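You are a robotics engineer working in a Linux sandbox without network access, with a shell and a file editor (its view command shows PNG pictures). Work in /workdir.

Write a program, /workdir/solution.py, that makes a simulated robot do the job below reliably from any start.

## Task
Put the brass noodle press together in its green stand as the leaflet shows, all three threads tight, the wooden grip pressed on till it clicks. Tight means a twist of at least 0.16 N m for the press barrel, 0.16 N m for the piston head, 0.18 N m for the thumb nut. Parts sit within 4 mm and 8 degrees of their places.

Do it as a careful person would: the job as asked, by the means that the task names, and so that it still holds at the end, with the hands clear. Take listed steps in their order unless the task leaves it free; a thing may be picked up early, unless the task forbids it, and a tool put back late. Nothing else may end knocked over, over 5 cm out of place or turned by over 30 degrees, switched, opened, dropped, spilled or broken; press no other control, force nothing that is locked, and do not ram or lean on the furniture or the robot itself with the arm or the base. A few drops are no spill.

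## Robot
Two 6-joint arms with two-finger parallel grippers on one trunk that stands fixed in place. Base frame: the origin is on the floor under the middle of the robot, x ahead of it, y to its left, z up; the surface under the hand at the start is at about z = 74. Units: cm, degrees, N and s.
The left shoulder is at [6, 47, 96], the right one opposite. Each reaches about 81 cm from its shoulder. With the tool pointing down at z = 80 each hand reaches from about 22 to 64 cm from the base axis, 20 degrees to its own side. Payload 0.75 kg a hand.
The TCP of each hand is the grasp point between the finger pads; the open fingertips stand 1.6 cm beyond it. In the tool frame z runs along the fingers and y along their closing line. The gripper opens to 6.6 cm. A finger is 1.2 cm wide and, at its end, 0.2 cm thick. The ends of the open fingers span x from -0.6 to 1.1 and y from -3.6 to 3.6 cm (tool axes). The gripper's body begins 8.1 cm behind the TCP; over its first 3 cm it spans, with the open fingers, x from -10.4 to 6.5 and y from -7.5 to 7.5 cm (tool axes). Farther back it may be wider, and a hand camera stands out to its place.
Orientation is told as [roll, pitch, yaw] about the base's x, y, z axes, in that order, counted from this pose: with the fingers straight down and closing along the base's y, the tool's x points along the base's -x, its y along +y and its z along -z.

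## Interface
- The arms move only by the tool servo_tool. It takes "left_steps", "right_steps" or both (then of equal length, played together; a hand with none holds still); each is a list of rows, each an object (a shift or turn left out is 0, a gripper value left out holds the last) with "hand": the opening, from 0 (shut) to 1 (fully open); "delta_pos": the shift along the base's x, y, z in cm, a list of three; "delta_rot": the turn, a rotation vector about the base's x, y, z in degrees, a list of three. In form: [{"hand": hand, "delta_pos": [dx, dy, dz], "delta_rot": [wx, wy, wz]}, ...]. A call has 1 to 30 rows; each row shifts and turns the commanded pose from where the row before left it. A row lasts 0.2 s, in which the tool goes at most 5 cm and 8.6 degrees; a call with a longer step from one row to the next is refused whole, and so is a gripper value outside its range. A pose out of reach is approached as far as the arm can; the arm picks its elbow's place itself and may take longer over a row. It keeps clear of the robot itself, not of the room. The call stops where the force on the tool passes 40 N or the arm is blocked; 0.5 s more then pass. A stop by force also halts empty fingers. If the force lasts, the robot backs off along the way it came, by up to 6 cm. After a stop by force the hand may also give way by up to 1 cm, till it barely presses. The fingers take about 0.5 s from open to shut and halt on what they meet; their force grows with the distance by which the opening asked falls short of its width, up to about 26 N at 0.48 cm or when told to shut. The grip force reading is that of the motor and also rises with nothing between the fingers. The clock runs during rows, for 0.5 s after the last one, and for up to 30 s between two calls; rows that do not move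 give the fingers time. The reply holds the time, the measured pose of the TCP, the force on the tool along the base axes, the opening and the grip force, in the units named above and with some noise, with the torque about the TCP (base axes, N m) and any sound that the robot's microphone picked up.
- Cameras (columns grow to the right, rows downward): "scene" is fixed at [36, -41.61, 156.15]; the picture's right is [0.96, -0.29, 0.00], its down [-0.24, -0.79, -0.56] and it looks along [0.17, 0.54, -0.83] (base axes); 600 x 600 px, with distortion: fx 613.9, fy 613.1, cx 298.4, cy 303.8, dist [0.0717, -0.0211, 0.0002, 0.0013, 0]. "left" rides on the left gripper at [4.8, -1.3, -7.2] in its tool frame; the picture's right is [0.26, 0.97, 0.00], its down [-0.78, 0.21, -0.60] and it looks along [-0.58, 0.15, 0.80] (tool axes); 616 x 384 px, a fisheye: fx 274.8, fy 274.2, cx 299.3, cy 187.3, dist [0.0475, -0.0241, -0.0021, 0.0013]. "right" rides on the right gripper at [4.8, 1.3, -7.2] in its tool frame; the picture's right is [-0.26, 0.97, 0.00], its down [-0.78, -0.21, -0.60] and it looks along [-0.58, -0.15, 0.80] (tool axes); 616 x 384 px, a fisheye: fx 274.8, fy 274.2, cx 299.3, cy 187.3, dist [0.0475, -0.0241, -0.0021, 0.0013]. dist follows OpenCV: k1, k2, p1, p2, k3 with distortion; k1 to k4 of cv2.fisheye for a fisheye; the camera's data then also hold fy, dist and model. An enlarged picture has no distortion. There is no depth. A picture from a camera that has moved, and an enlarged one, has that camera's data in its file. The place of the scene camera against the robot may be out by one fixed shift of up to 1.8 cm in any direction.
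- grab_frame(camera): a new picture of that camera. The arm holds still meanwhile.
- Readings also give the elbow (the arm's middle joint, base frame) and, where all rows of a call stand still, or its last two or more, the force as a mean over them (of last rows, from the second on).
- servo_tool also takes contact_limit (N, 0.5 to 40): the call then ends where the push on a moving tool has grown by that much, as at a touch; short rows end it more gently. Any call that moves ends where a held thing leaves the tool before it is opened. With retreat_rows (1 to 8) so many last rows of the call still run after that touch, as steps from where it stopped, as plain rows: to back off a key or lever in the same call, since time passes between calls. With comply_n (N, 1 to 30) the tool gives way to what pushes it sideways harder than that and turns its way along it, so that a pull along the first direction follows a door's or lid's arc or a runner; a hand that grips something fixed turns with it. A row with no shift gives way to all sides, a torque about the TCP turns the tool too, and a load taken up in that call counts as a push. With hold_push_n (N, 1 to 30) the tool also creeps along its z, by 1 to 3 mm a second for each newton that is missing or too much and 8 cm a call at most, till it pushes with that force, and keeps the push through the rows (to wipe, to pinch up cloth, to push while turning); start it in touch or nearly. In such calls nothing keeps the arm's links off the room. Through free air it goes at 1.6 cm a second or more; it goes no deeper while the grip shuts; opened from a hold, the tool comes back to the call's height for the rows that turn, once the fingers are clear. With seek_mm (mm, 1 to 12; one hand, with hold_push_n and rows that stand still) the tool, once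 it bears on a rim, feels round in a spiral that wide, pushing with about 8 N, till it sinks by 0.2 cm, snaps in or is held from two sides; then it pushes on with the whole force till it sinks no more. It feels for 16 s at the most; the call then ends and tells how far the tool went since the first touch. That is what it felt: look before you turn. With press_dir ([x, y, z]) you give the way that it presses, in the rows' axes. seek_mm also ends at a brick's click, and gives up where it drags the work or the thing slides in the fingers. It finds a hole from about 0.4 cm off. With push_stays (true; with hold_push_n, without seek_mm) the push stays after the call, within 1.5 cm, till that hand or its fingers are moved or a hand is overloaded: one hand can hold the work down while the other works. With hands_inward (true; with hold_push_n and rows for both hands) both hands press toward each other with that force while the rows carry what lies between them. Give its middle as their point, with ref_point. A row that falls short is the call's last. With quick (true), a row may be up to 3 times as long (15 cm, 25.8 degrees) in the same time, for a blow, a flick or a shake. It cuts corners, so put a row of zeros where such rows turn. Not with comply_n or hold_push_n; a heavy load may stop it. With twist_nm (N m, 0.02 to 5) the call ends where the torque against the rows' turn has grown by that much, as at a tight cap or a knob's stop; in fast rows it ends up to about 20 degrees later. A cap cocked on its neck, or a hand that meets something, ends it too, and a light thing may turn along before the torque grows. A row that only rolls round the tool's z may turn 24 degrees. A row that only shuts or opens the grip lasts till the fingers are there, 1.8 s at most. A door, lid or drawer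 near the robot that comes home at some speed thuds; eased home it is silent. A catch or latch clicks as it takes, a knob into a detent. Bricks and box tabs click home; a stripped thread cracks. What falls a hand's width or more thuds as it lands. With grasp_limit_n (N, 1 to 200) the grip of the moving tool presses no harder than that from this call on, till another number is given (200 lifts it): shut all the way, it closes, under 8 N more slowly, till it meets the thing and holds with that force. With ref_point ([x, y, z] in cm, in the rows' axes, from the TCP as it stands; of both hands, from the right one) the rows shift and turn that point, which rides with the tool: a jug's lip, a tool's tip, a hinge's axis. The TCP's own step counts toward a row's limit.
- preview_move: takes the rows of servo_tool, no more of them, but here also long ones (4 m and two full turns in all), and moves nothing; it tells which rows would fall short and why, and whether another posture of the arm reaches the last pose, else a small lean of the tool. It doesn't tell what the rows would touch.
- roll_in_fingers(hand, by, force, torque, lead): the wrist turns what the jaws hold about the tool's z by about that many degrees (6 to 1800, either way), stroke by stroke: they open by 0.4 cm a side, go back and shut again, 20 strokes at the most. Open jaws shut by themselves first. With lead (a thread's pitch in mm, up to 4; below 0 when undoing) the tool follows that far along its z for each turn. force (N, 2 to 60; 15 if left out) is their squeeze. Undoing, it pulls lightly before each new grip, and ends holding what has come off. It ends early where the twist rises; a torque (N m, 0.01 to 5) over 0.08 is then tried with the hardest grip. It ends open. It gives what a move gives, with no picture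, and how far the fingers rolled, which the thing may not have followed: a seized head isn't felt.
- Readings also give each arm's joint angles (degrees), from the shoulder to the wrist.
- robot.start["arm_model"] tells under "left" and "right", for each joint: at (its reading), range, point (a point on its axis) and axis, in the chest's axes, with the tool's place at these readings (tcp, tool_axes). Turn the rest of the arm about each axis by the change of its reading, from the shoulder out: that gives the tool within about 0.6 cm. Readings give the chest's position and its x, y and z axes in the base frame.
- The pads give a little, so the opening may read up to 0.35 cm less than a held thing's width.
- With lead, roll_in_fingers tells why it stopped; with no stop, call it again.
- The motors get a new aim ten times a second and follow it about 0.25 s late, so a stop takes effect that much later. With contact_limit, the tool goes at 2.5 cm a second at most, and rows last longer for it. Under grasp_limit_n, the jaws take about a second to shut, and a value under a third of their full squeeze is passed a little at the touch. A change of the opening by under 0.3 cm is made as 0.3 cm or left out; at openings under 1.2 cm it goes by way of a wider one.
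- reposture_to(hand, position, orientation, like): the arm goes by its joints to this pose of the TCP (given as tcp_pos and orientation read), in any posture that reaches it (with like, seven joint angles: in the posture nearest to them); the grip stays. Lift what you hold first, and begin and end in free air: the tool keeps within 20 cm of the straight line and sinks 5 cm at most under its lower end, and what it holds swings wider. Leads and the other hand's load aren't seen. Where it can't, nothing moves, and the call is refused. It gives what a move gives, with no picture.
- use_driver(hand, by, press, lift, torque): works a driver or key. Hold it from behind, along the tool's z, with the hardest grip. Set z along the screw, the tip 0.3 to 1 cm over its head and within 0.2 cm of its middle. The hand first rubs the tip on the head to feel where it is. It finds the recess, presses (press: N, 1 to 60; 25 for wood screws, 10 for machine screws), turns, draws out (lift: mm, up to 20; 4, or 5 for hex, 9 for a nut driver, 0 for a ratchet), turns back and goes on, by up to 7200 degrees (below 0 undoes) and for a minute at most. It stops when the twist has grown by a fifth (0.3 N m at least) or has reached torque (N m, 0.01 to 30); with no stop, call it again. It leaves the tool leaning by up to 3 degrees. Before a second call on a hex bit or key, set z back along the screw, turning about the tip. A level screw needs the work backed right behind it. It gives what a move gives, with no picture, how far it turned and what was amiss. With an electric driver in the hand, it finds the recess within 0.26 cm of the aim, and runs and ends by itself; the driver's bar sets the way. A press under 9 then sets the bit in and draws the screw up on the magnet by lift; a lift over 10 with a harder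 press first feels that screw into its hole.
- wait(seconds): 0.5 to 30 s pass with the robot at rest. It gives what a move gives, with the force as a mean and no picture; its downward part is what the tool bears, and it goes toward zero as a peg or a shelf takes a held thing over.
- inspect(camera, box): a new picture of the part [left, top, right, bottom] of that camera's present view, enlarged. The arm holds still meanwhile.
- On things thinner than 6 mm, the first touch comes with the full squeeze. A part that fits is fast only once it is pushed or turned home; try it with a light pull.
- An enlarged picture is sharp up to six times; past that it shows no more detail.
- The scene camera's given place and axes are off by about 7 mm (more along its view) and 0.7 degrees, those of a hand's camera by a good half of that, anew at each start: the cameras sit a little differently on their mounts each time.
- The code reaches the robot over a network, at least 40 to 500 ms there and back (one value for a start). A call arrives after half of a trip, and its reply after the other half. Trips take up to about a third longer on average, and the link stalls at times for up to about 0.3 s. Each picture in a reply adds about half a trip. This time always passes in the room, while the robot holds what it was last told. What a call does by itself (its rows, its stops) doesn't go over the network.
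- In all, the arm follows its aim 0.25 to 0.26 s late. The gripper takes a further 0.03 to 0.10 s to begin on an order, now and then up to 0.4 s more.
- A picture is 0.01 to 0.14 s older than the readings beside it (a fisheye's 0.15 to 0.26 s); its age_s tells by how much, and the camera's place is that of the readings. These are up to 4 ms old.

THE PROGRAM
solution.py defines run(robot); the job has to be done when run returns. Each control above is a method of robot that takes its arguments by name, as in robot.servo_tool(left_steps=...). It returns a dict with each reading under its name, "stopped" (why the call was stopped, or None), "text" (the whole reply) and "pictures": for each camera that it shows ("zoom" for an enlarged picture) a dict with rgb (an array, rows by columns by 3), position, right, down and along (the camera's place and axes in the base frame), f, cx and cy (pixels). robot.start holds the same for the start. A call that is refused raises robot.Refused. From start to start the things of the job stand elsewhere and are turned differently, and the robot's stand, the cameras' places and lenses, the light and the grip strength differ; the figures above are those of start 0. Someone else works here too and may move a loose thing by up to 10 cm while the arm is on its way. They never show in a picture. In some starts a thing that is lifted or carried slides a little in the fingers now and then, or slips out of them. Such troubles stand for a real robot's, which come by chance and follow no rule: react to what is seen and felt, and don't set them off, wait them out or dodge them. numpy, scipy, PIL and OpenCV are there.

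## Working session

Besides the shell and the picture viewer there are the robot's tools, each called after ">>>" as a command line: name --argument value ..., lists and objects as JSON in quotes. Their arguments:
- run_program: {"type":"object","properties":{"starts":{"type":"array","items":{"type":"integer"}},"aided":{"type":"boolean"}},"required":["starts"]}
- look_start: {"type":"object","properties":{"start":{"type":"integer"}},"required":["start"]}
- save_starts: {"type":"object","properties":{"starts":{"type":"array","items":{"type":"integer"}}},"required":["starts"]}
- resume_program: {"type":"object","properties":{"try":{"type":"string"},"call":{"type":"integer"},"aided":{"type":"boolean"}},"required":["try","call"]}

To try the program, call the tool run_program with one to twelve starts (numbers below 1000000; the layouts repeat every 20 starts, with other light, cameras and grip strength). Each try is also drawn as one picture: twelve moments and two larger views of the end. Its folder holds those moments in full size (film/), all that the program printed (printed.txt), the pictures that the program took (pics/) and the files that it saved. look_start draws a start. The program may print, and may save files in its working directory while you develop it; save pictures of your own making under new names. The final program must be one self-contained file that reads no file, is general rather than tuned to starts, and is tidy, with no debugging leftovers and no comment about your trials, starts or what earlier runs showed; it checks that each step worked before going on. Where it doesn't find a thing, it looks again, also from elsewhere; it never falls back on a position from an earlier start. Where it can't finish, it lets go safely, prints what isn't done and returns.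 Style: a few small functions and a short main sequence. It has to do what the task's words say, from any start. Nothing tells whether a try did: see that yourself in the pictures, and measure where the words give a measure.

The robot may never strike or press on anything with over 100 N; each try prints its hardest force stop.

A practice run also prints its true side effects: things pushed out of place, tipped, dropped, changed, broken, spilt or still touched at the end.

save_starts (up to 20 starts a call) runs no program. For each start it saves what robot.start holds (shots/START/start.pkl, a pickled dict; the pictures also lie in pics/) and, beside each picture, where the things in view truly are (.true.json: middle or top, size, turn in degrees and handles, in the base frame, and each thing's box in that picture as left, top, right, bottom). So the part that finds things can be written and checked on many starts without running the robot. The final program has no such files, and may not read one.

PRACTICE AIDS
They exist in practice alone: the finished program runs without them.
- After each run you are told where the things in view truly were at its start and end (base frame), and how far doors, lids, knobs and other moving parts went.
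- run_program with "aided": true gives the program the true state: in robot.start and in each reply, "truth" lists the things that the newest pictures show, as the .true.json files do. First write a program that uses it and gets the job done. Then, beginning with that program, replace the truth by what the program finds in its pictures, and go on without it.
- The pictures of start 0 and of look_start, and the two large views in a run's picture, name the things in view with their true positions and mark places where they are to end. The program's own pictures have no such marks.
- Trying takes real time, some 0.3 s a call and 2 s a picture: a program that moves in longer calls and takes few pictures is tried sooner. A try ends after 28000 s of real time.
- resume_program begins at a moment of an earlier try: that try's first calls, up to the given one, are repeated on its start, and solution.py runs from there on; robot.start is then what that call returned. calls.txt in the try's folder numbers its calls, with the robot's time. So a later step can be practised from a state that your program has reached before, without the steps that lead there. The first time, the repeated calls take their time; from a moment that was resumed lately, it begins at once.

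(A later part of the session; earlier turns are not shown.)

```bash
cd /workdir; cat src/d_see.py src/e_bench.py
```

```text
# ---------------------------------------------------------------- seeing

def camera_pose(picture):
    return pose(picture["position"], turn_of(np.array([picture[axis] for axis in ("right", "down", "along")]).T))


def sample(image, pixels):
    pixels = np.float32(pixels)
    return cv2.remap(image, pixels[..., 0], pixels[..., 1], cv2.INTER_LINEAR)


class View:
    """An enlarged picture with its camera's true pose. Screens are (solid, pose) pairs that may hide things."""

    def __init__(self, picture, T, screens=()):
        self.pose, self.screens = T, list(screens)
        self.focal, self.centre = picture["f"], np.array([picture["cx"], picture["cy"]])
        self.image = cv2.GaussianBlur(np.float32(picture["rgb"]), (0, 0), 0.9)

    def pixels(self, points):
        seen = apply(inv(self.pose), points)
        return seen[..., :2] / np.maximum(seen[..., 2:], 0.1) * self.focal + self.centre

    def scale(self, T):
        """Pixels per cm at a pose."""
        return self.focal / max(apply(inv(self.pose), T[:3, 3])[2], 1)

    def inside(self, pixels, margin=3):
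        return ((pixels > margin) & (pixels < np.array(self.image.shape[1::-1]) - margin - 1)).all(-1)

    def edges(self, solids, T, screens=()):
        """The edge points of solids at pose T that nothing hides, in their own axes, and their normals in the picture."""
        eye = self.pose[:3, 3]
        found = np.vstack([solid.edges(apply(inv(T), eye)) for solid in solids])
        for solid, S in [(solid, T) for solid in solids] + list(screens):
            found = found[~solid.hides(apply(inv(S), eye), apply(inv(S) @ T, found[:, :3]))]
        along = self.pixels(apply(T, found[:, :3] + 0.01 * found[:, 3:])) - self.pixels(apply(T, found[:, :3]))
        return found[:, :3], unit(along[:, ::-1] * [1, -1])

    def grain(self, T, size=0.06):
        """For each pixel, how clearly an edge runs through it, as a vector at twice its angle; for things near T."""
        blur = max(1.2, size * self.scale(T))
        image = cv2.GaussianBlur(np.log(self.image + 25), (0, 0), blur)
        gx, gy = (cv2.Sobel(image, -1, *order) * blur / 8 for order in ((1, 0), (0, 1)))
        return np.dstack([(gx * gx - gy * gy).sum(2), (2 * gx * gy).sum(2)]) / ((gx * gx + gy * gy).sum(2) + 0.04 ** 2)[..., None]

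    def agreement(self, grain, points, normals):
        """How well edge points (..., n, 3) agree with the picture: 1 at best, about 0 by chance."""
        wanted = np.c_[normals[:, 0] ** 2 - normals[:, 1] ** 2, 2 * normals.prod(1)]
        found = sample(grain, self.pixels(points).reshape(-1, len(normals), 2))
        return found.reshape(len(found), -1) @ wanted.ravel() / (len(normals) + 3)

    def agrees(self, grain, solids, T):
        """The agreement of solids at pose T; it counts for less if most of them are hidden."""
        points, normals = self.edges(solids, T, self.screens)
        shown = min(2 * len(points) / len(self.edges(solids, T)[0]), 1)
        return shown and shown * self.agreement(grain, apply(T, points), normals)[0]

    def crossings(self, pixels, normals, reach):
        """Offsets and strengths of the picture's edges along the normals through the given pixels."""
        steps = np.arange(-reach - 2, reach + 3)
        rays = pixels[:, None] + steps[:, None] * normals[:, None]
        profile = np.mean([sample(self.image, rays + side * normals[:, None, ::-1] * [1, -1]) for side in (-2, 0, 2)], 0)
        slope = norm(profile[:, 2:] - profile[:, :-2], axis=2)
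        left, middle, right = slope[:, :-2], slope[:, 1:-1], slope[:, 2:]
        peak = (middle > left) & (middle >= right) & self.inside(rays[:, 2:-2])
        contrast = (middle / (norm(profile[:, 2:-2], axis=2) + 40)) ** 2
        offsets = steps[2:-2] + peak * (left - right) / np.minimum(2 * (left + right) - 4 * middle, -1e-6)
        return offsets, peak * contrast / (contrast + 0.08 ** 2)


def search(view, grain, thing, solids):
    """The likely shift of a thing that brings its solids into best agreement with the picture: (agreement, pose)."""
    T = thing.pose
    points, normals = view.edges(solids, T, view.screens)
    if len(points) < 20:
        return 0.0, T
    every = len(points) // 100 + 1
    doubt = T[:3, :3] @ thing.doubt[:3, :3] @ T[:3, :3].T
    sideways = np.linalg.svd([T[:3, 3] - view.pose[:3, 3]])[2][1:]
    spread = sideways @ doubt @ sideways.T
    reach = 3 * np.sqrt(np.diag(spread))
    step = max(2 / view.scale(T), 0.04, reach.max() / 35)
    grid = np.array(list(product(*[step * np.arange(-n, n + 1) for n in (reach // step)])))
    odds = (grid @ inv(spread) * grid).sum(1)
    shifts = grid[odds < 9] @ inv(spread) @ sideways @ doubt
    scores = view.agreement(grain, apply(T, points[::every]) + shifts[:, None], normals[::every])
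    best = np.argmax(scores - 0.004 * odds[odds < 9])
    return scores[best], pose(shifts[best]) @ T


def refine(view, thing, T):
    """Draws a thing from pose T onto the picture's edges, weighed against what was known: (pose, doubt, match)."""
    scale, prior = view.scale(T), inv(thing.doubt)
    finest = np.hypot(0.9, 0.012 * scale)
    nudges = [pose(step[:3], step[3:]) for step in np.eye(6) * 1e-3]
    for blur in np.geomspace(2 * finest + (0.06 + 0.2 * thing.spread) * scale, finest, 8):
        points, normals = view.edges(thing.solids, T, view.screens)
        pixels = view.pixels(apply(T, points))
        points, normals, pixels = (a[view.inside(pixels)] for a in (points, normals, pixels))
        if len(points) < 20:
            return T, thing.doubt, 0.0
        J = np.array([((view.pixels(apply(T @ N, points)) - pixels) * normals).sum(1) for N in nudges]).T * 1e3
        offsets, strengths = view.crossings(pixels, normals, int(3 * blur + 1))
        known, step = gap(np.eye(4), inv(T) @ thing.pose), np.zeros(6)
        for _ in range(5):
            shares = strengths * np.exp(-0.5 * ((offsets - (J @ step)[:, None]) / blur) ** 2)
            weights = 0.25 / blur ** 2 / (shares.sum(1) + 0.15)
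            information = prior + J.T * weights * shares.sum(1) @ J
            step = solve(information, prior @ known + J.T * weights @ (shares * offsets).sum(1))
        T = T @ pose(step[:3], step[3:])
    return T, inv(information), shares.max(1).sum() / (len(points) + 10)


class Camera:
    """A camera, fixed or on an arm, with its true mount as far as that is known."""

    def __init__(self, robot, name, arm=None):
        self.robot, self.name, self.arm, self.lens = robot, name, arm, robot.start["pictures"][name]
        self.given = (inv(arm.pose) if arm else np.eye(4)) @ camera_pose(self.lens)
        self.mount = self.given

    @property
    def pose(self):
        return self.arm.pose @ self.mount if self.arm else self.mount

    def box(self, points, margin):
        """A square part of the picture that shows the points with a margin in cm, as far as they are in view."""
        seen, size = apply(inv(self.pose), points), np.array(self.lens["rgb"].shape[1::-1])
        angles = np.arctan2(norm(seen[:, :2], axis=1), seen[:, 2])[:, None]
        radii = angles if self.lens["model"] == "fisheye" else np.tan(np.minimum(angles, 1.4))
        pixels = unit(seen[:, :2]) * radii * self.lens["f"] * (1 + 0.05 * angles ** 2) + (self.lens["cx"], self.lens["cy"])
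        margin = margin * self.lens["f"] / norm(seen.mean(0))
        low, high = np.clip(pixels.min(0) - margin, 0, size), np.clip(pixels.max(0) + margin, 0, size)
        half = np.clip((high - low).max(), 80, size.min()) / 2
        middle = np.clip((low + high) / 2, half, size - half)
        return np.round([*(middle - half), *(middle + half)]).astype(int).tolist()

    def view(self, box):
        picture = self.robot.inspect(camera=self.name, box=box)["pictures"]["zoom"]
        if not self.arm:
            return View(picture, self.pose)
        self.arm.q = self.arm.ik(camera_pose(picture) @ inv(self.given), self.arm.q)
        return View(picture, self.pose, [(finger, self.arm.pose) for finger in gripper(self.arm["opening"])[:2]])


# ---------------------------------------------------------------- finding things

class Bench:
    """The two arms, the fixed camera and all that is known of the things."""

    def __init__(self, robot):
        self.arms, self.scene = [Arm(robot, "left"), Arm(robot, "right")], Camera(robot, "scene")
        self.things, self.homes, self.lost, self.spots = {}, {}, set(), None

    def __getitem__(self, name):
        return self.things[name]

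    def others(self, name):
        return [thing for thing in self.things.values() if thing.name != name]

    def screens(self, name):
        return [(solid, other.pose) for other in self.others(name) for solid in other.solids]

    def on_board(self, places):
        return places * (1, 1, 0) + UP * self["stand"].pose[2, 3]

    def ceiling(self):
        """The height of the tallest thing that stands on the bench, or may stand there."""
        tops = [thing.outline()[:, 2].max() for thing in self.things.values() if not thing.hand]
        return max([*tops, TABLE + 14])

    def look(self, camera, name, *slack):
        """Looks for a thing where it is thought to be, with some slack, then with more; tells whether it is there."""
        thing, fits = self[name], []
        for share in (1, 2.5):
            thing.loosen(*np.multiply(slack, share))
            view = camera.view(camera.box(thing.outline(), 0.6 + 3 * thing.spread))
            view.screens += self.screens(name)
            _, T = search(view, view.grain(thing.pose, 0.04 + 0.12 * thing.spread), thing, thing.solids)
            T, doubt, match = refine(view, thing, T)
            fits.append((match / share ** 0.1, T, doubt))
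            if match > 0.36:
                break
        match, T, doubt = max(fits, key=lambda fit: fit[0])
        if match > 0.25:
            thing.pose, thing.doubt = T, doubt
        return match > 0.25


def best_turn(view, grain, solids, T):
    turns = [T @ pose(turn=UP * yaw) for yaw in range(0, 360 if len(solids) > 1 else 1, 3)]
    return max(turns, key=lambda S: view.agrees(grain, solids, S))


def stances(name, tilt, step=None):
    """The poses, at all turns, of a shape that rests on the origin at a tilt."""
    tipped = Thing(name, pose(turn=(tilt, 0, 0)))
    points = tipped.outline()
    T = pose(-np.r_[tipped.middle[:2], points[:, 2].min()]) @ tipped.pose
    return [pose(turn=UP * yaw) @ T for yaw in np.arange(0, 360, step or 60 / np.ptp(points, axis=0).max())]


def matches(name, sights, tilt):
    """The best fits for a shape at a tilt, among sights of (view, its grain, places in it): (agreement, thing)."""
    solids, poses = (SHAPES[name], stances(name, tilt)) if tilt else (SHAPES[name][:1], [np.eye(4)])
    guesses = [(*search(view, grain, Thing(name, pose(spot) @ T, 1.5, 0.1, 0.1), solids), view, grain)
               for view, grain, spots in sights for spot, T in product(spots, poses)]
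    for _, T, view, grain in sorted(guesses, key=lambda guess: -guess[0])[:8]:
        if tilt:
            thing = Thing(name, T, 0.5, 0.4, 4, 5)
        else:
            thing = Thing(name, best_turn(view, grain, SHAPES[name], T), 1, 0.6, 0.2, 3)
        thing.pose, thing.doubt, _ = refine(view, thing, thing.pose)
        yield view.agrees(grain, thing.solids, thing.pose), thing


def find(name, sights, tilts=()):
    """The best fit for a shape, upright or at one of the tilts; None if none is good."""
    agreement, thing = max((fit for tilt in (0, *tilts) for fit in matches(name, sights, tilt)), key=lambda fit: fit[0])
    return thing if agreement > 0.45 else None


def overhead(camera):
    """The table as seen by a camera, redrawn from above at 1 cm a pixel: (places, shares of red, green and blue)."""
    places = np.dstack(np.meshgrid(np.arange(20.0, 85), np.arange(-60.0, 61), TABLE + 1.5))
    view = camera.view(camera.box(places.reshape(-1, 3), 0))
    colours = sample(view.image, view.pixels(places))
    return places, colours / (colours.sum(2, keepdims=True) + 10)


def largest_patch(mask):
    mask = cv2.morphologyEx(np.uint8(mask), cv2.MORPH_OPEN, np.ones((4, 4)))
    count, labels = cv2.connectedComponents(mask)
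    return (labels == max(range(1, count), key=lambda label: (labels == label).sum(), default=-1))


def find_stand(bench, camera):
    """Finds the green stand, and places all over the wooden board at which to look for the parts."""
    places, shares = overhead(camera)
    red, green, blue = np.moveaxis(shares, 2, 0)
    felt, wood = largest_patch(green - red > 0.05), largest_patch(red - blue > 0.13)
    if not felt.any() or not wood.any():
        return False
    middle = places[felt].mean(0) - UP
    view = camera.view(camera.box(middle + np.vstack([np.eye(3), -np.eye(3)]), 13))
    stand = find("stand", [(view, view.grain(pose(middle)), [middle])])
    if stand:
        stand.pose = stand.pose @ pose(turn=UP * 180 * (stand.pose[1, 0] > 0))
        centre, sides, angle = cv2.minAreaRect(np.float32(places[wood][:, :2]))
        grid = product(*[np.linspace(3 - side / 2, side / 2 - 3, round(side / 5.8)) for side in sides], [0])
        bench.things["stand"], bench.spots = stand, apply(pose((*centre, TABLE), UP * angle), list(grid))
    return bool(stand)


def lookout(bench, arm, point, lean=10, swing=0, rise=0):
    """An easy hand pose, clear above all things and leaning at least so far, from which the camera sees point."""
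    for lean in range(lean, 50, 4):
        T = leaning(point, lean, arm.facing(point) + swing) @ pose(-arm.camera.given[:3, 3])
        ray = T[:3, :3] @ (-0.22, 0, 1)
        T = pose(ray * (bench.ceiling() + 4 + rise - T[2, 3]) / ray[2]) @ T
        if arm.ease(T) > 18:
            break
    return T


def travel(bench, arm, T):
    """Takes a hand to pose T at a height at which it and its load clear all things, with an even turn of the wrist."""
    start, hanging = arm.pose, 2
    for S, load in product((start, T), [thing for thing in bench.things.values() if thing.hand is arm]):
        hanging = max(hanging, S[2, 3] - apply(S @ inv(start), load.outline())[:, 2].min())
    ends = [np.maximum(S[:3, 3], (-np.inf, -np.inf, bench.ceiling() + 1.5 + hanging)) for S in (start, T)]
    postures = np.linspace(arm.q + arm.offset, arm.posture(T), 7)
    turns = [*map(arm.fk, postures[:-1]), T]
    arm.go(*[pose(place, turn_of(S)) for place, S in zip(np.linspace(*ends, 7), turns)], T)


def park(bench, arm):
    T = leaning((25, 32 * arm.sign, 97), 5, -40 * arm.sign)
    if norm(gap(arm.pose, T)[:3]) > 4:
        travel(bench, arm, T)


def take_turn(bench, arm):
    park(bench, bench.arms[arm is bench.arms[0]])
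    return arm


def overlook(bench, point, rise=0):
    """Brings the nearer hand to where it looks down on point as steeply as it can; returns that arm."""
    arm = take_turn(bench, min(bench.arms, key=lambda arm: norm(point - arm.points[1])))
    travel(bench, arm, lookout(bench, arm, point, rise=rise))
    return arm


def sight(bench, camera, spots, margin=6):
    """A picture of places on the board: (view, its grain, the places)."""
    spots = bench.on_board(spots)
    view = camera.view(camera.box(np.vstack([spots, spots + 8 * UP]), margin))
    return view, view.grain(pose(spots.mean(0))), spots


def sights(bench, by_hand):
    """Pictures of the whole board, piece by piece, from the fixed camera or from the hands."""
    for strip in np.array_split(bench.spots[np.argsort(bench.spots[:, 1])], 4):
        for spots in np.array_split(strip[np.argsort(strip[:, 0])], 2):
            yield sight(bench, overlook(bench, spots.mean(0), 6).camera if by_hand else bench.scene, spots)


def blank(bench, name, seen):
    """Wipes the other known things off the pictures' grain, so that they are not taken for the named part."""
    for (view, grain, _), thing in product(seen, bench.others(name)):
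        for solid in thing.solids * (thing.name != PARTS[name].support):
            edges = solid.edges(apply(inv(thing.pose), view.pose[:3, 3]))[:, :3]
            hull = cv2.convexHull(np.int32(view.pixels(apply(thing.pose, edges))))
            cv2.drawContours(grain, [hull], 0, (0, 0), cv2.FILLED)
            cv2.drawContours(grain, [hull], 0, (0, 0), int(0.3 * view.scale(thing.pose)) + 1)


def survey(bench, names, by_hand=False):
    """Looks over the whole board for the named parts, the plainest first. The hands also see fallen ones."""
    for arm in () if by_hand else bench.arms:
        park(bench, arm)
    seen = list(sights(bench, by_hand))
    for name in [name for name in SHAPES if name in names]:
        blank(bench, name, seen)
        if thing := find(name, seen, TILTS[name] * by_hand):
            bench.things[name] = thing


def search_round(bench, name):
    """Seeks a part, however it lies, where it was last and on the board round there. A second look from the side
    picks among the fits."""
    last, tilts = bench[name], (0, *TILTS[name])
    near = bench.spots[norm(bench.spots - bench.on_board(last.middle), axis=1) < 13]
    view, grain, spots = sight(bench, overlook(bench, last.middle, 6).camera, np.vstack([near, last.middle]), 3)
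    view.screens += bench.screens(name)
    fits = [fit for tilt in tilts for fit in matches(name, [(view, grain, [last.pose[:3, 3]])], tilt)]
    blank(bench, name, [(view, grain, spots)])
    fits += [fit for tilt in tilts for fit in matches(name, [(view, grain, spots)], tilt)]
    place, size = max(fits, key=lambda fit: fit[0])[1].middle, np.ptp(last.outline(), axis=0).max()
    arm = overlook(bench, place)
    travel(bench, arm, lookout(bench, arm, place, 34, 45 * arm.sign))
    view = arm.camera.view(arm.camera.box(place + np.vstack([np.eye(3), -np.eye(3)]), 2 + size / 2))
    view.screens += bench.screens(name)
    grain, best = view.grain(pose(place)), 0.9
    for agreement, thing in fits:
        thing.loosen(0.15, 0.15, 1, 1)
        thing.pose, thing.doubt, _ = refine(view, thing, search(view, grain, thing, thing.solids)[1])
        agreement += view.agrees(grain, thing.solids, thing.pose) + 0.06 * (tilt_of(thing.pose) < 5)
        if agreement > best:
            best, bench.things[name] = agreement, thing
    return best > 0.9


def seek_stand(bench):
    """Looks for the stand with the fixed camera, then from above with each hand."""
    for arm in bench.arms:
        park(bench, arm)
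    if find_stand(bench, bench.scene):
        return
    for arm in bench.arms:
        if find_stand(bench, overlook(bench, np.array([50, 8 * arm.sign, TABLE]), 20).camera):
            return
    raise Trouble("the stand is not to be seen")


# ---------------------------------------------------------------- calibration

def calibrate(bench):
    """Finds the arms' joint offsets, the cameras' mounts and the stand's pose from views of the stand."""
    stand, shots, x = bench["stand"], [], np.zeros(28)
    rough = pose(stand.pose[:3, 3], UP * bearing(stand.pose[:, 0]))
    likely = np.r_[np.tile(np.repeat([2.5, 0.4, 0.4], [6, 3, 3]), 2), 1.2, 1.2, 1, 1.5]

    def misfit(x):
        for arm, own in zip(bench.arms, x[:24].reshape(2, 12)):
            arm.offset, arm.camera.mount = own[:6], pose(own[6:9], own[9:]) @ arm.camera.given
        stand.pose = rough @ pose(x[24:27], UP * x[27])
        errors = [gap(arm.fk(q + arm.offset) @ arm.camera.mount @ seen, stand.pose) for arm, q, seen in shots]
        errors = errors / np.repeat([0.04, 0.15], 3)
        trust = (1 + (errors ** 2).mean(1, keepdims=True)) ** -0.25
        return np.r_[np.ravel(errors * trust), x / likely]

    for arm in bench.arms:
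        slack, count = (1.5, 1.5, 3, 3), len(shots)
        take_turn(bench, arm)
        for lean, swing, rise in [(18, 0, 12), (18, 0, 0), (22, 45, 0), (42, 50, 0), (40, 0, 10), (42, -50, 0), (22, -45, 0)]:
            travel(bench, arm, lookout(bench, arm, stand.pose[:3, 3], lean, swing, rise))
            if bench.look(arm.camera, "stand", *slack):
                shots.append((arm, arm.q, inv(arm.camera.pose) @ stand.pose))
                x = least_squares(misfit, x, x_scale=likely, ftol=1e-2, method="lm").x
                misfit(x)
                slack = (0.8, 0.8, 2, 2)
        if len(shots) < count + 5:
            raise Trouble(f"the {arm.side} camera does not see the stand")
    shift = stand.pose[:3, 3] - rough[:3, 3]
    bench.scene.mount, bench.spots = pose(shift) @ bench.scene.mount, bench.spots + shift
```

```bash
cd /workdir; cat src/f_job.py
```

```text
# ---------------------------------------------------------------- putting parts in place

@dataclass
class Part:
    base: str           # what it goes on
    seat: tuple         # where its foot rests once it is set down, in the axes of that thing
    leans: tuple        # how far the fingers may lean from plumb
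    height: float       # how far over its foot they hold it
    back: float         # how far the TCP stays short of its axis
    width: float        # how wide it is there
    drop: float = 0.0   # how far over its seat the fingers have to let it go
    period: int = 5     # it fits again after a turn by so many degrees
    pitch: float = 0.0  # of its thread
    support: str = ""   # what it lies on, since it is too flat to be taken off the board by a leaning hand
    aside: float = 0.0  # how far from its axis the fingers hold it

    @property
    def opening(self):
        return min(self.width + 2.2, 6.6)


PARTS = {
    "ring": Part("stand", (0, 0, 1.4), (25, 35, 43), 1.4, 1.3, 5.76, drop=0.3, period=180),
    "disc": Part("ring", (0, 0, 0.3), (25, 35, 43), 0.2, 1.4, 4.8, drop=1.9, support="pedestal"),
    "barrel": Part("ring", (0, 0, 1.1), (25, 35, 45), 7.8, 1.0, 4.96, pitch=0.2),
    "head": Part("barrel", (0, 0, 6.5), (43, 52), 2.5, 0.9, 5.78, pitch=0.2),
    "crank": Part("head", (0, 0, 10.1), (47, 51), 1.4, 0.9, 2.26, period=360),
    "washer": Part("head", (0, 0, 11.6), (43, 47), 0.5, 1.0, 2.16, drop=0.75, support="block"),
    "nut": Part("head", (0, 0, 12.5), (43, 47), 1.3, 0.9, 2.55, pitch=0.1),
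    "grip": Part("crank", (5.2, 0, 0.8), (43, 52), 2.4, 0.6, 2.1),
}


def seat(bench, name, turn=0):
    """The pose of a part that is set down in its place."""
    part = PARTS[name]
    return pose(apply(bench[part.base].pose, part.seat), UP * (bearing(bench["stand"].pose[:, 0]) + turn))


def room(hand, T, points):
    """The least distance between the blocks of a hand at pose T and the given points."""
    points = apply(inv(T), points[norm(points - T[:3, 3], axis=1) < 22])
    return min(block.distance(points).min(initial=9) for block in hand)


def strain(arm, T, part, points):
    """Grows as coming down to a grasp nears the arm's limits or the given points; over 1 it is unsafe."""
    hands = gripper(part.width), gripper(part.opening)
    clear = min(room(hand, raised(T, dz), points) for hand in hands for dz in (0, 2, 5, 9))
    return np.exp(-min(arm.ease(T), arm.ease(raised(T, 5))) / 8) + np.exp(-(clear + 0.3) / 0.5)


def grasps(bench, name, arm, lean):
    """The ways for an arm to take a part and bring it to its seat: (cost, arm, hand pose, turn in the seat)."""
    part, thing, goal = PARTS[name], bench[name], seat(bench, name)
    points, own = np.vstack([other.outline() for other in bench.others(name)]), thing.outline(1)
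    grasp, place = apply(thing.pose, UP * part.height), apply(goal, UP * (part.height + part.drop))
    costs = {swing: strain(arm, leaning(place, lean, arm.facing(place) + swing, part.back), part, points)
             for swing in range(-90, 91, 5)}
    for heading in arm.facing(grasp) + np.arange(-110, 111, 5):
        T = leaning(grasp, lean, heading, part.back)
        cost = strain(arm, T, part, np.vstack([points, own]))
        swing = heading + bearing(goal[:, 0]) - bearing(thing.pose[:, 0]) - arm.facing(place)
        for turn in range(0, 360, part.period):
            yield cost + costs.get(5 * round(wrap(swing + turn) / 5), 9), arm, T, turn


def plan(bench, name):
    """The easiest grasp, by the nearer arm and with the part's usual lean unless that comes hard."""
    arms, options = sorted(bench.arms, key=lambda arm: norm(bench[name].pose[:3, 3] - arm.points[1])), []
    for arm, lean in product(arms, PARTS[name].leans):
        options += grasps(bench, name, arm, lean)
        cost, *best = min(options, key=lambda option: option[0])
        if cost < 0.7:
            break
    if cost > 2:
        raise Trouble(f"no hand can bring the {name} to its place")
    return best


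def in_sight(bench, name):
    return name in bench.things and bench.look(overlook(bench, bench[name].middle).camera, name, 0.6, 0.3, 0.2, 2)


def locate(bench, name):
    """Looks at a part from above; if it is not as it was last seen, it is sought nearby, then all over the board."""
    trusted, bench.lost = name not in bench.lost, bench.lost - {name}
    if trusted and in_sight(bench, name):
        return
    if name in bench.things and search_round(bench, name) and in_sight(bench, name):
        return
    for by_hand in (False, True):
        bench.things.pop(name, None)
        survey(bench, [name], by_hand)
        if in_sight(bench, name):
            return
    raise Trouble(f"the {name} is not to be seen")


def note_home(bench, name):
    """Notes where a part stands at first, and how its support lies, so that the fingers pass beside that."""
    thing, support = bench[name], PARTS[name].support
    bench.homes[name] = pose(thing.pose[:3, 3], UP * bearing(thing.pose[:, 0]))
    if support:
        camera = overlook(bench, thing.middle).camera
        view = camera.view(camera.box(thing.outline(), 2))
        view.screens.append((thing.solids[0], thing.pose))
        height = Thing(support, np.eye(4)).outline()[:, 2].max()
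        grain, turns = view.grain(thing.pose), [thing.pose @ pose(-UP * height, UP * yaw) for yaw in range(0, 180, 3)]
        bench.things[support] = Thing(support, max(turns, key=lambda T: view.agrees(grain, SHAPES[support], T)))


def take(bench, name, part, arm, T):
    """Comes down to a grasp by sight and shuts the fingers on the part."""
    thing = bench[name]
    take_turn(bench, arm).grip(part.opening)
    travel(bench, arm, raised(T, 4))
    for _ in range(2):
        before = thing.middle
        if not bench.look(arm.camera, name, 0.12, 0.08, 0.15, 0.5):
            raise Trouble(f"the {name} is no longer under the hand")
        T = pose(thing.middle - before) @ T
        point = apply(T, (0, 0, part.back))
        arm.settle(raised(T, 2), point + 2 * UP, 0.12)
    if arm.lower(T, point) > 1.2 or abs(arm.grip(0) + 0.1 - part.width) > 0.4:
        raise Trouble(f"the fingers missed the {name}")
    thing.ride(arm)


def hand_over_seat(bench, name, turn, height):
    """The hand pose that has the held part plumb at a height over its seat, and the place of its foot then."""
    goal = raised(seat(bench, name, turn), height)
    return goal @ inv(bench[name].local), goal[:3, 3]


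def set_down(bench, name, turn):
    """Lines the held part up over its seat by sight and lowers it as far as the fingers can; tells whether it did."""
    part, arm = PARTS[name], bench[name].hand
    rim = bench[part.base].outline()[:, 2].max() - seat(bench, name)[2, 3]
    for slack, within in ((1, 0.1), (0.15, 0.05)):
        if not bench.look(arm.camera, name, 0.25 * slack, 0.25 * slack, 3 * slack, 2 * slack):
            raise Trouble(f"the {name} is not seen in the hand")
        bench.look(arm.camera, part.base, 0.15 * slack, 0.05, 0.2, 2 * slack)
        arm.settle(*hand_over_seat(bench, name, turn, max(rim + 0.9, part.drop + 0.4)), within)
    if part.drop < rim:
        arm.lower(*hand_over_seat(bench, name, turn, part.drop))
    else:
        arm.settle(*hand_over_seat(bench, name, turn, part.drop), 0.06)
    bench.look(arm.camera, name, 0.15, 0.2, 2, 1)
    return seated(bench, name, part.drop)


def seated(bench, name, height=0.0):
    T, goal, period = bench[name].pose, raised(seat(bench, name), height), PARTS[name].period
    miss = gap(goal, T)
    return norm(miss[:2]) < 0.35 and miss[2] < 0.3 and tilt_of(T) < 5 and abs(wrap(miss[5], period)) < 5


def press_home(bench, name):
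    """Presses the held part down, a little harder with each step, till it is heard to snap on."""
    arm, place = bench[name].hand, seat(bench, name)[:3, 3]
    for _ in range(25):
        miss = place - bench[name].pose[:3, 3]
        arm.move(arm.shifted([*(0.8 * miss[:2]), -0.4]))
        if any(sound in arm.reply["text"] for sound in ("snap", "click")):
            return
    raise Trouble(f"the {name} does not click")


def place(bench, name, turn):
    part, thing, arm = PARTS[name], bench[name], bench[name].hand
    above = bench[part.base].outline()[:, 2].max() - seat(bench, name)[2, 3] + 3
    travel(bench, arm, hand_over_seat(bench, name, turn, above)[0])
    for _ in range(3):
        if set_down(bench, name, turn):
            break
        arm.go(raised(arm.pose, seat(bench, name)[2, 3] + above - thing.pose[2, 3]))
    else:
        raise Trouble(f"the {name} does not go into its place")
    if name == "grip":
        press_home(bench, name)
        arm.go(raised(arm.pose, 0.05))
    thing.ride(None)
    thing.pose = seat(bench, name, turn)
    arm.grip(min(part.width + 1.5, 6.6))
    arm.go(raised(arm.pose, 2.5))
    if not (bench.look(arm.camera, name, 0.15, 0.15, 1, 2) and seated(bench, name)):
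        raise Trouble(f"the {name} is not in its place")


# ---------------------------------------------------------------- mishaps

def lay(bench, thing, goal):
    """Sets a held part down at a pose on the board and lets it go."""
    arm, foot = thing.hand, goal[:3, 3]
    travel(bench, arm, raised(goal @ inv(thing.local), 3))
    bench.look(arm.camera, thing.name, 0.25, 0.25, 4, 2)
    T = goal @ inv(thing.local)
    arm.settle(raised(T, 1.2), foot + 1.2 * UP, 0.12)
    arm.lower(raised(T, -0.15), foot - 0.15 * UP)
    thing.ride(None)
    thing.pose = goal
    arm.grip(min(arm["opening"] + 1.5, 6.6))


def let_go(bench):
    """Leaves both hands empty and clear; a part that is still held goes back to where it was taken from."""
    for thing in bench.things.values():
        if thing.hand and thing.hand.grip(0) > 0.4:
            lay(bench, thing, thing.origin)
        elif thing.hand:
            thing.ride(None)
            thing.pose = pose(bench.on_board(thing.pose[:3, 3]))
    for arm in bench.arms:
        if arm["opening"] < 6.4:
            arm.grip(min(arm["opening"] + 1.5, 6.6))
        park(bench, arm)
        arm.grip(6.6)


def goals_for(bench, name, arm, points):
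    """Where an arm may put a fallen part, each with a cost: upright at its home or at the nearest vacant one, or else
    lying there with its top towards the arm, so that it can be stood up next."""
    part, home = PARTS[name], bench.homes[name]
    vacant = [T[:3, 3] for T in bench.homes.values() if not part.support and norm(points - T[:3, 3], axis=1).min() > 5]
    for spot in {tuple(home[:3, 3]), tuple(min([home[:3, 3], *vacant], key=lambda spot: norm(spot - arm.points[1])))}:
        for yaw in range(0, 360, 15):
            yield abs(wrap(yaw, part.period)) / 180, pose(spot, UP * (bearing(home[:, 0]) + yaw))
        for T in [T for tilt in TILTS[name] if 60 < abs(tilt) < 120 for T in stances(name, tilt, 30)]:
            yield 1.2 + abs(wrap(bearing(-T[:, 2]) - arm.facing(spot))) / 90, pose(spot) @ T


def way_home(bench, name, part, arm):
    """The best way for an arm to take a fallen part and put it right: (cost, arm, hand pose, the part's new pose)."""
    thing, hold, best = bench[name], (part.aside, 0, part.height), (9, arm, None, None)
    points, own = np.vstack([other.outline() for other in bench.others(name)]), apply(inv(thing.pose), thing.outline())
    own, goals = own[norm(own[:, :2] - hold[:2], axis=1) > part.width / 2 + 0.3], list(goals_for(bench, name, arm, points))
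    body = np.vstack([block.hull.points + (0.7 * block.skin, 0, 0.7 * block.skin) for block in gripper(0)[2:]])

    def cost(P, grasp):
        T = P @ grasp
        clear = apply(T, body)[:, 2].min() - bench["stand"].pose[2, 3]
        if clear < 0.2 or abs(T[2, 1]) > 0.35 or arm.ease(T) < 0:
            return 9
        total = np.exp(-clear) + 6 * T[2, 1] ** 2 + strain(arm, T, part, np.vstack([points, apply(P, own)]))
        return total if total < 1.5 else 9

    holds = [leaning(hold, lean, heading, part.back) @ pose(turn=UP * roll)
             for lean, heading, roll in product(range(0, 150, 5), range(0, 360, 15), (0, 180))]
    costs = [cost(thing.pose, grasp) + (180 - tilt_of(grasp)) / 25 * bool(part.support) for grasp in holds]
    for index, (extra, goal) in product(np.argsort(costs), goals):
        if (total := costs[index] + extra) < best[0] and (total := total + cost(goal, holds[index])) < best[0]:
            best = total, arm, thing.pose @ holds[index], goal
    return best


def put_back(bench, name):
    """Takes a fallen part as it lies, with the fingertips down on the board, and puts it right."""
    part = replace(PARTS[name], back=PARTS[name].back - 0.3)
    if name == "crank":
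        part = replace(part, aside=5.2, height=2.7, width=0.8, back=0.9)
    cost, arm, T, goal = min((way_home(bench, name, part, arm) for arm in bench.arms), key=lambda way: way[0])
    if cost > 3.5:
        raise Trouble(f"no hand can stand the {name} up")
    take(bench, name, part, arm, T)
    lay(bench, bench[name], goal)


def push_flat(bench, name):
    """Pushes a flat part that leans on its support off it, by its high edge."""
    thing = bench[name]
    arm, downhill = overlook(bench, thing.middle), unit(thing.pose[:3, 2] * (1, 1, 0))
    point = thing.middle - (PARTS[name].width / 2 + 0.7) * downhill + 0.3 * UP
    T = max((leaning(point, lean, arm.facing(point), 1.7) for lean in range(0, 40, 5)), key=lambda T: min(arm.ease(T), 15))
    arm.grip(0)
    travel(bench, arm, raised(T, 3))
    arm.settle(raised(T, 1.5), point + 1.5 * UP, 0.12)
    arm.lower(T, point)
    arm.go(pose(3.2 * downhill) @ arm.pose)
    arm.go(raised(arm.pose, 4))
    arm.grip(6.6)


def fit(bench, name):
    """Brings a part to its seat, unless it is there already; one that has fallen is first put right."""
    for _ in range(5):
        locate(bench, name)
        if name not in bench.homes:
            note_home(bench, name)
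        if seated(bench, name):
            return
        T, flat = bench[name].pose, PARTS[name].support
        tipped, low = tilt_of(T) > 8, flat and T[2, 3] < bench.homes[name][2, 3] - 0.4
        if not (tipped or low) or norm(gap(T, seat(bench, name))[:3]) < 2:
            arm, T, turn = plan(bench, name)
            take(bench, name, PARTS[name], arm, T)
            return place(bench, name, turn)
        (push_flat if flat and tipped else put_back)(bench, name)
        bench.lost.add(name)
    raise Trouble(f"the {name} does not come to lie right")


# ---------------------------------------------------------------- threads

THREAD = 0.62  # how far a threaded part sinks from its seat till it is tight
TWIST = 0.13   # N m, the rise that tells the end of a thread
NIP = 15       # a stroke so short that slipping fingers cannot tip the work


def plan_strokes(bench, name):
    """The arm, the lean and the first and last heading that give a long and safe stroke round a part."""
    part, options = PARTS[name], []
    points = np.vstack([thing.outline() for thing in bench.things.values()])
    axis, hand = apply(bench[name].pose, UP * (part.height - THREAD)), gripper(part.opening)
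    points = points[norm(points - axis, axis=1) > part.width / 2 + 1]
    for arm, lean in product(bench.arms, range(30, 51, 2)):
        margins = []
        for heading in arm.facing(axis) + np.arange(45, -46, -15):
            T = leaning(axis, lean, heading, part.back)
            margin = min(arm.ease(T), arm.ease(raised(T, 2)), 15 * room(hand, T, points))
            margins = margins + [margin] if margin > 3 else []
            if (span := 15 * (len(margins) - 1)) >= 30:
                options.append((span + 3 * min(margins), arm, lean, heading + span, heading))
    if not options:
        raise Trouble(f"no hand can turn the {name}")
    return max(options, key=lambda option: option[0])[1:]


@dataclass
class Wrench:
    """A leaning hand that works round the upright axis through a point of a threaded part."""
    name: str
    arm: Arm
    lean: float
    point: np.ndarray

    def at(self, heading, sink=0.0):
        return leaning(self.point - UP * sink, self.lean, heading, PARTS[self.name].back)

    def arc(self, turn, sink=0.0):
        """Joint aims for a turn from where the hand is. Sinking a little keeps the work down in its stand."""
        start, turns = bearing(self.arm.pose[:, 2]), np.linspace(0, turn, int(abs(turn) / 5) + 2)[1:]
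        return self.arm.course([self.at(start + turn, sink * min(abs(turn) / 15, 1)) for turn in turns])

    def swing(self, heading):
        """Swings the open hand to a heading, again and with a truer aim if it ends off the axis."""
        arm, T = self.arm, self.at(heading)
        for _ in range(6):
            if heading - bearing(arm.pose[:, 2]) < 10:
                arm.move(*self.arc(heading - 20 - bearing(arm.pose[:, 2])))
            arm.move(*self.arc(heading - bearing(arm.pose[:, 2])))
            miss = arm.miss(T, self.point)
            arm.trim += 0.6 * (arm.reach(T, arm.q) - arm.q)
            if norm(miss[:2]) < 0.25 and abs(miss[2]) < 0.25:
                return
        raise Trouble("the hand does not come back to the start of its stroke")

    def stroke(self, turn, **limit):
        """Grips the part, turns it clockwise and lets go: (degrees turned, whether the twist ended the stroke)."""
        arm, part = self.arm, PARTS[self.name]
        if abs(arm.grip(0) + 0.1 - part.width) > 0.4:
            raise Trouble(f"the fingers missed the {self.name}")
        before = arm.pose
        arm.send(self.arc(-turn, 0.3), **limit)
        turned, firm = -gap(before, arm.pose)[5], "torque" in str(arm.reply["stopped"])
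        arm.grip(part.opening)
        return turned, firm


def sunk(bench, arm, name):
    """Looks how far a part has gone down its thread."""
    if not (bench.look(arm.camera, name, 0.15, 0.2, 0.3) and tilt_of(bench[name].pose) < 5):
        raise Trouble(f"the {name} is not seen upright in its place")
    return seat(bench, name)[2, 3] - bench[name].pose[2, 3]


def run_down(wrench, first, last, rest):
    """Turns a part down the rest of its thread; tells whether the twist rose at two headings, or once it was due."""
    due, top, total = 360 * rest / PARTS[wrench.name].pitch, wrench.point, 0
    span, firm = first - last, False
    while total < 2 * due + 360:
        was_firm, (turned, firm) = firm, wrench.stroke(span, twist_nm=TWIST)
        if firm and (was_firm or total > due + 30):
            return True
        total, span = total + max(turned, NIP), NIP if firm else min(span + 10, first - last)
        wrench.point = top - UP * rest * total / max(due, total)
        wrench.swing(last + 20 if firm and turned < 30 else first)
    return False


def tighten(bench, name):
    """Screws a part down and nips it up with short strokes, in which the fingers slip at well over the twist asked."""
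    part, thing = PARTS[name], bench[name]
    sunk(bench, overlook(bench, thing.pose[:3, 3]), name)
    arm, lean, first, last = plan_strokes(bench, name)
    wrench = Wrench(name, arm, lean, apply(thing.pose, UP * (part.height + 2.5)))
    take_turn(bench, arm).grip(part.opening)
    travel(bench, arm, wrench.at(first))
    rest = max(THREAD - sunk(bench, arm, name), 0)
    wrench.point = apply(thing.pose, UP * part.height)
    arm.settle(wrench.at(first, -2), wrench.point + 2 * UP, 0.12)
    if arm.lower(wrench.at(first), wrench.point) > 0.5:
        raise Trouble(f"the fingers do not get down to the {name}")
    firm = run_down(wrench, first, last, rest)
    for _ in range(3):
        wrench.swing(first)
        wrench.stroke(NIP)
    arm.go(raised(arm.pose, 3))
    thing.pose = raised(thing.pose, -rest)
    if sunk(bench, arm, name) < THREAD / 2 or not firm:
        raise Trouble(f"the {name} is not tight")


# ---------------------------------------------------------------- the job

def attempt(step, bench, name):
    """Does a step, and after a mishap clears the hands and begins it anew."""
    for mishaps in range(6):
        try:
            if mishaps:
                let_go(bench)
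            return step(bench, name)
        except Trouble as trouble:
            print(f"Mishap: {trouble}")
            bench.lost.add(name)
    raise Trouble(f"the {name} has gone wrong too often")


def run(robot):
    bench, to_do = Bench(robot), list(PARTS)
    try:
        seek_stand(bench)
        calibrate(bench)
        survey(bench, PARTS)
        for name, part in PARTS.items():
            attempt(fit, bench, name)
            if part.pitch:
                attempt(tighten, bench, name)
            to_do.remove(name)
    except (Trouble, robot.Refused) as trouble:
        print(f"{trouble}. Not done: {', '.join(to_do)}")
    try:
        let_go(bench)
    except (Trouble, robot.Refused) as trouble:
        print(f"The hands are not clear: {trouble}")
```

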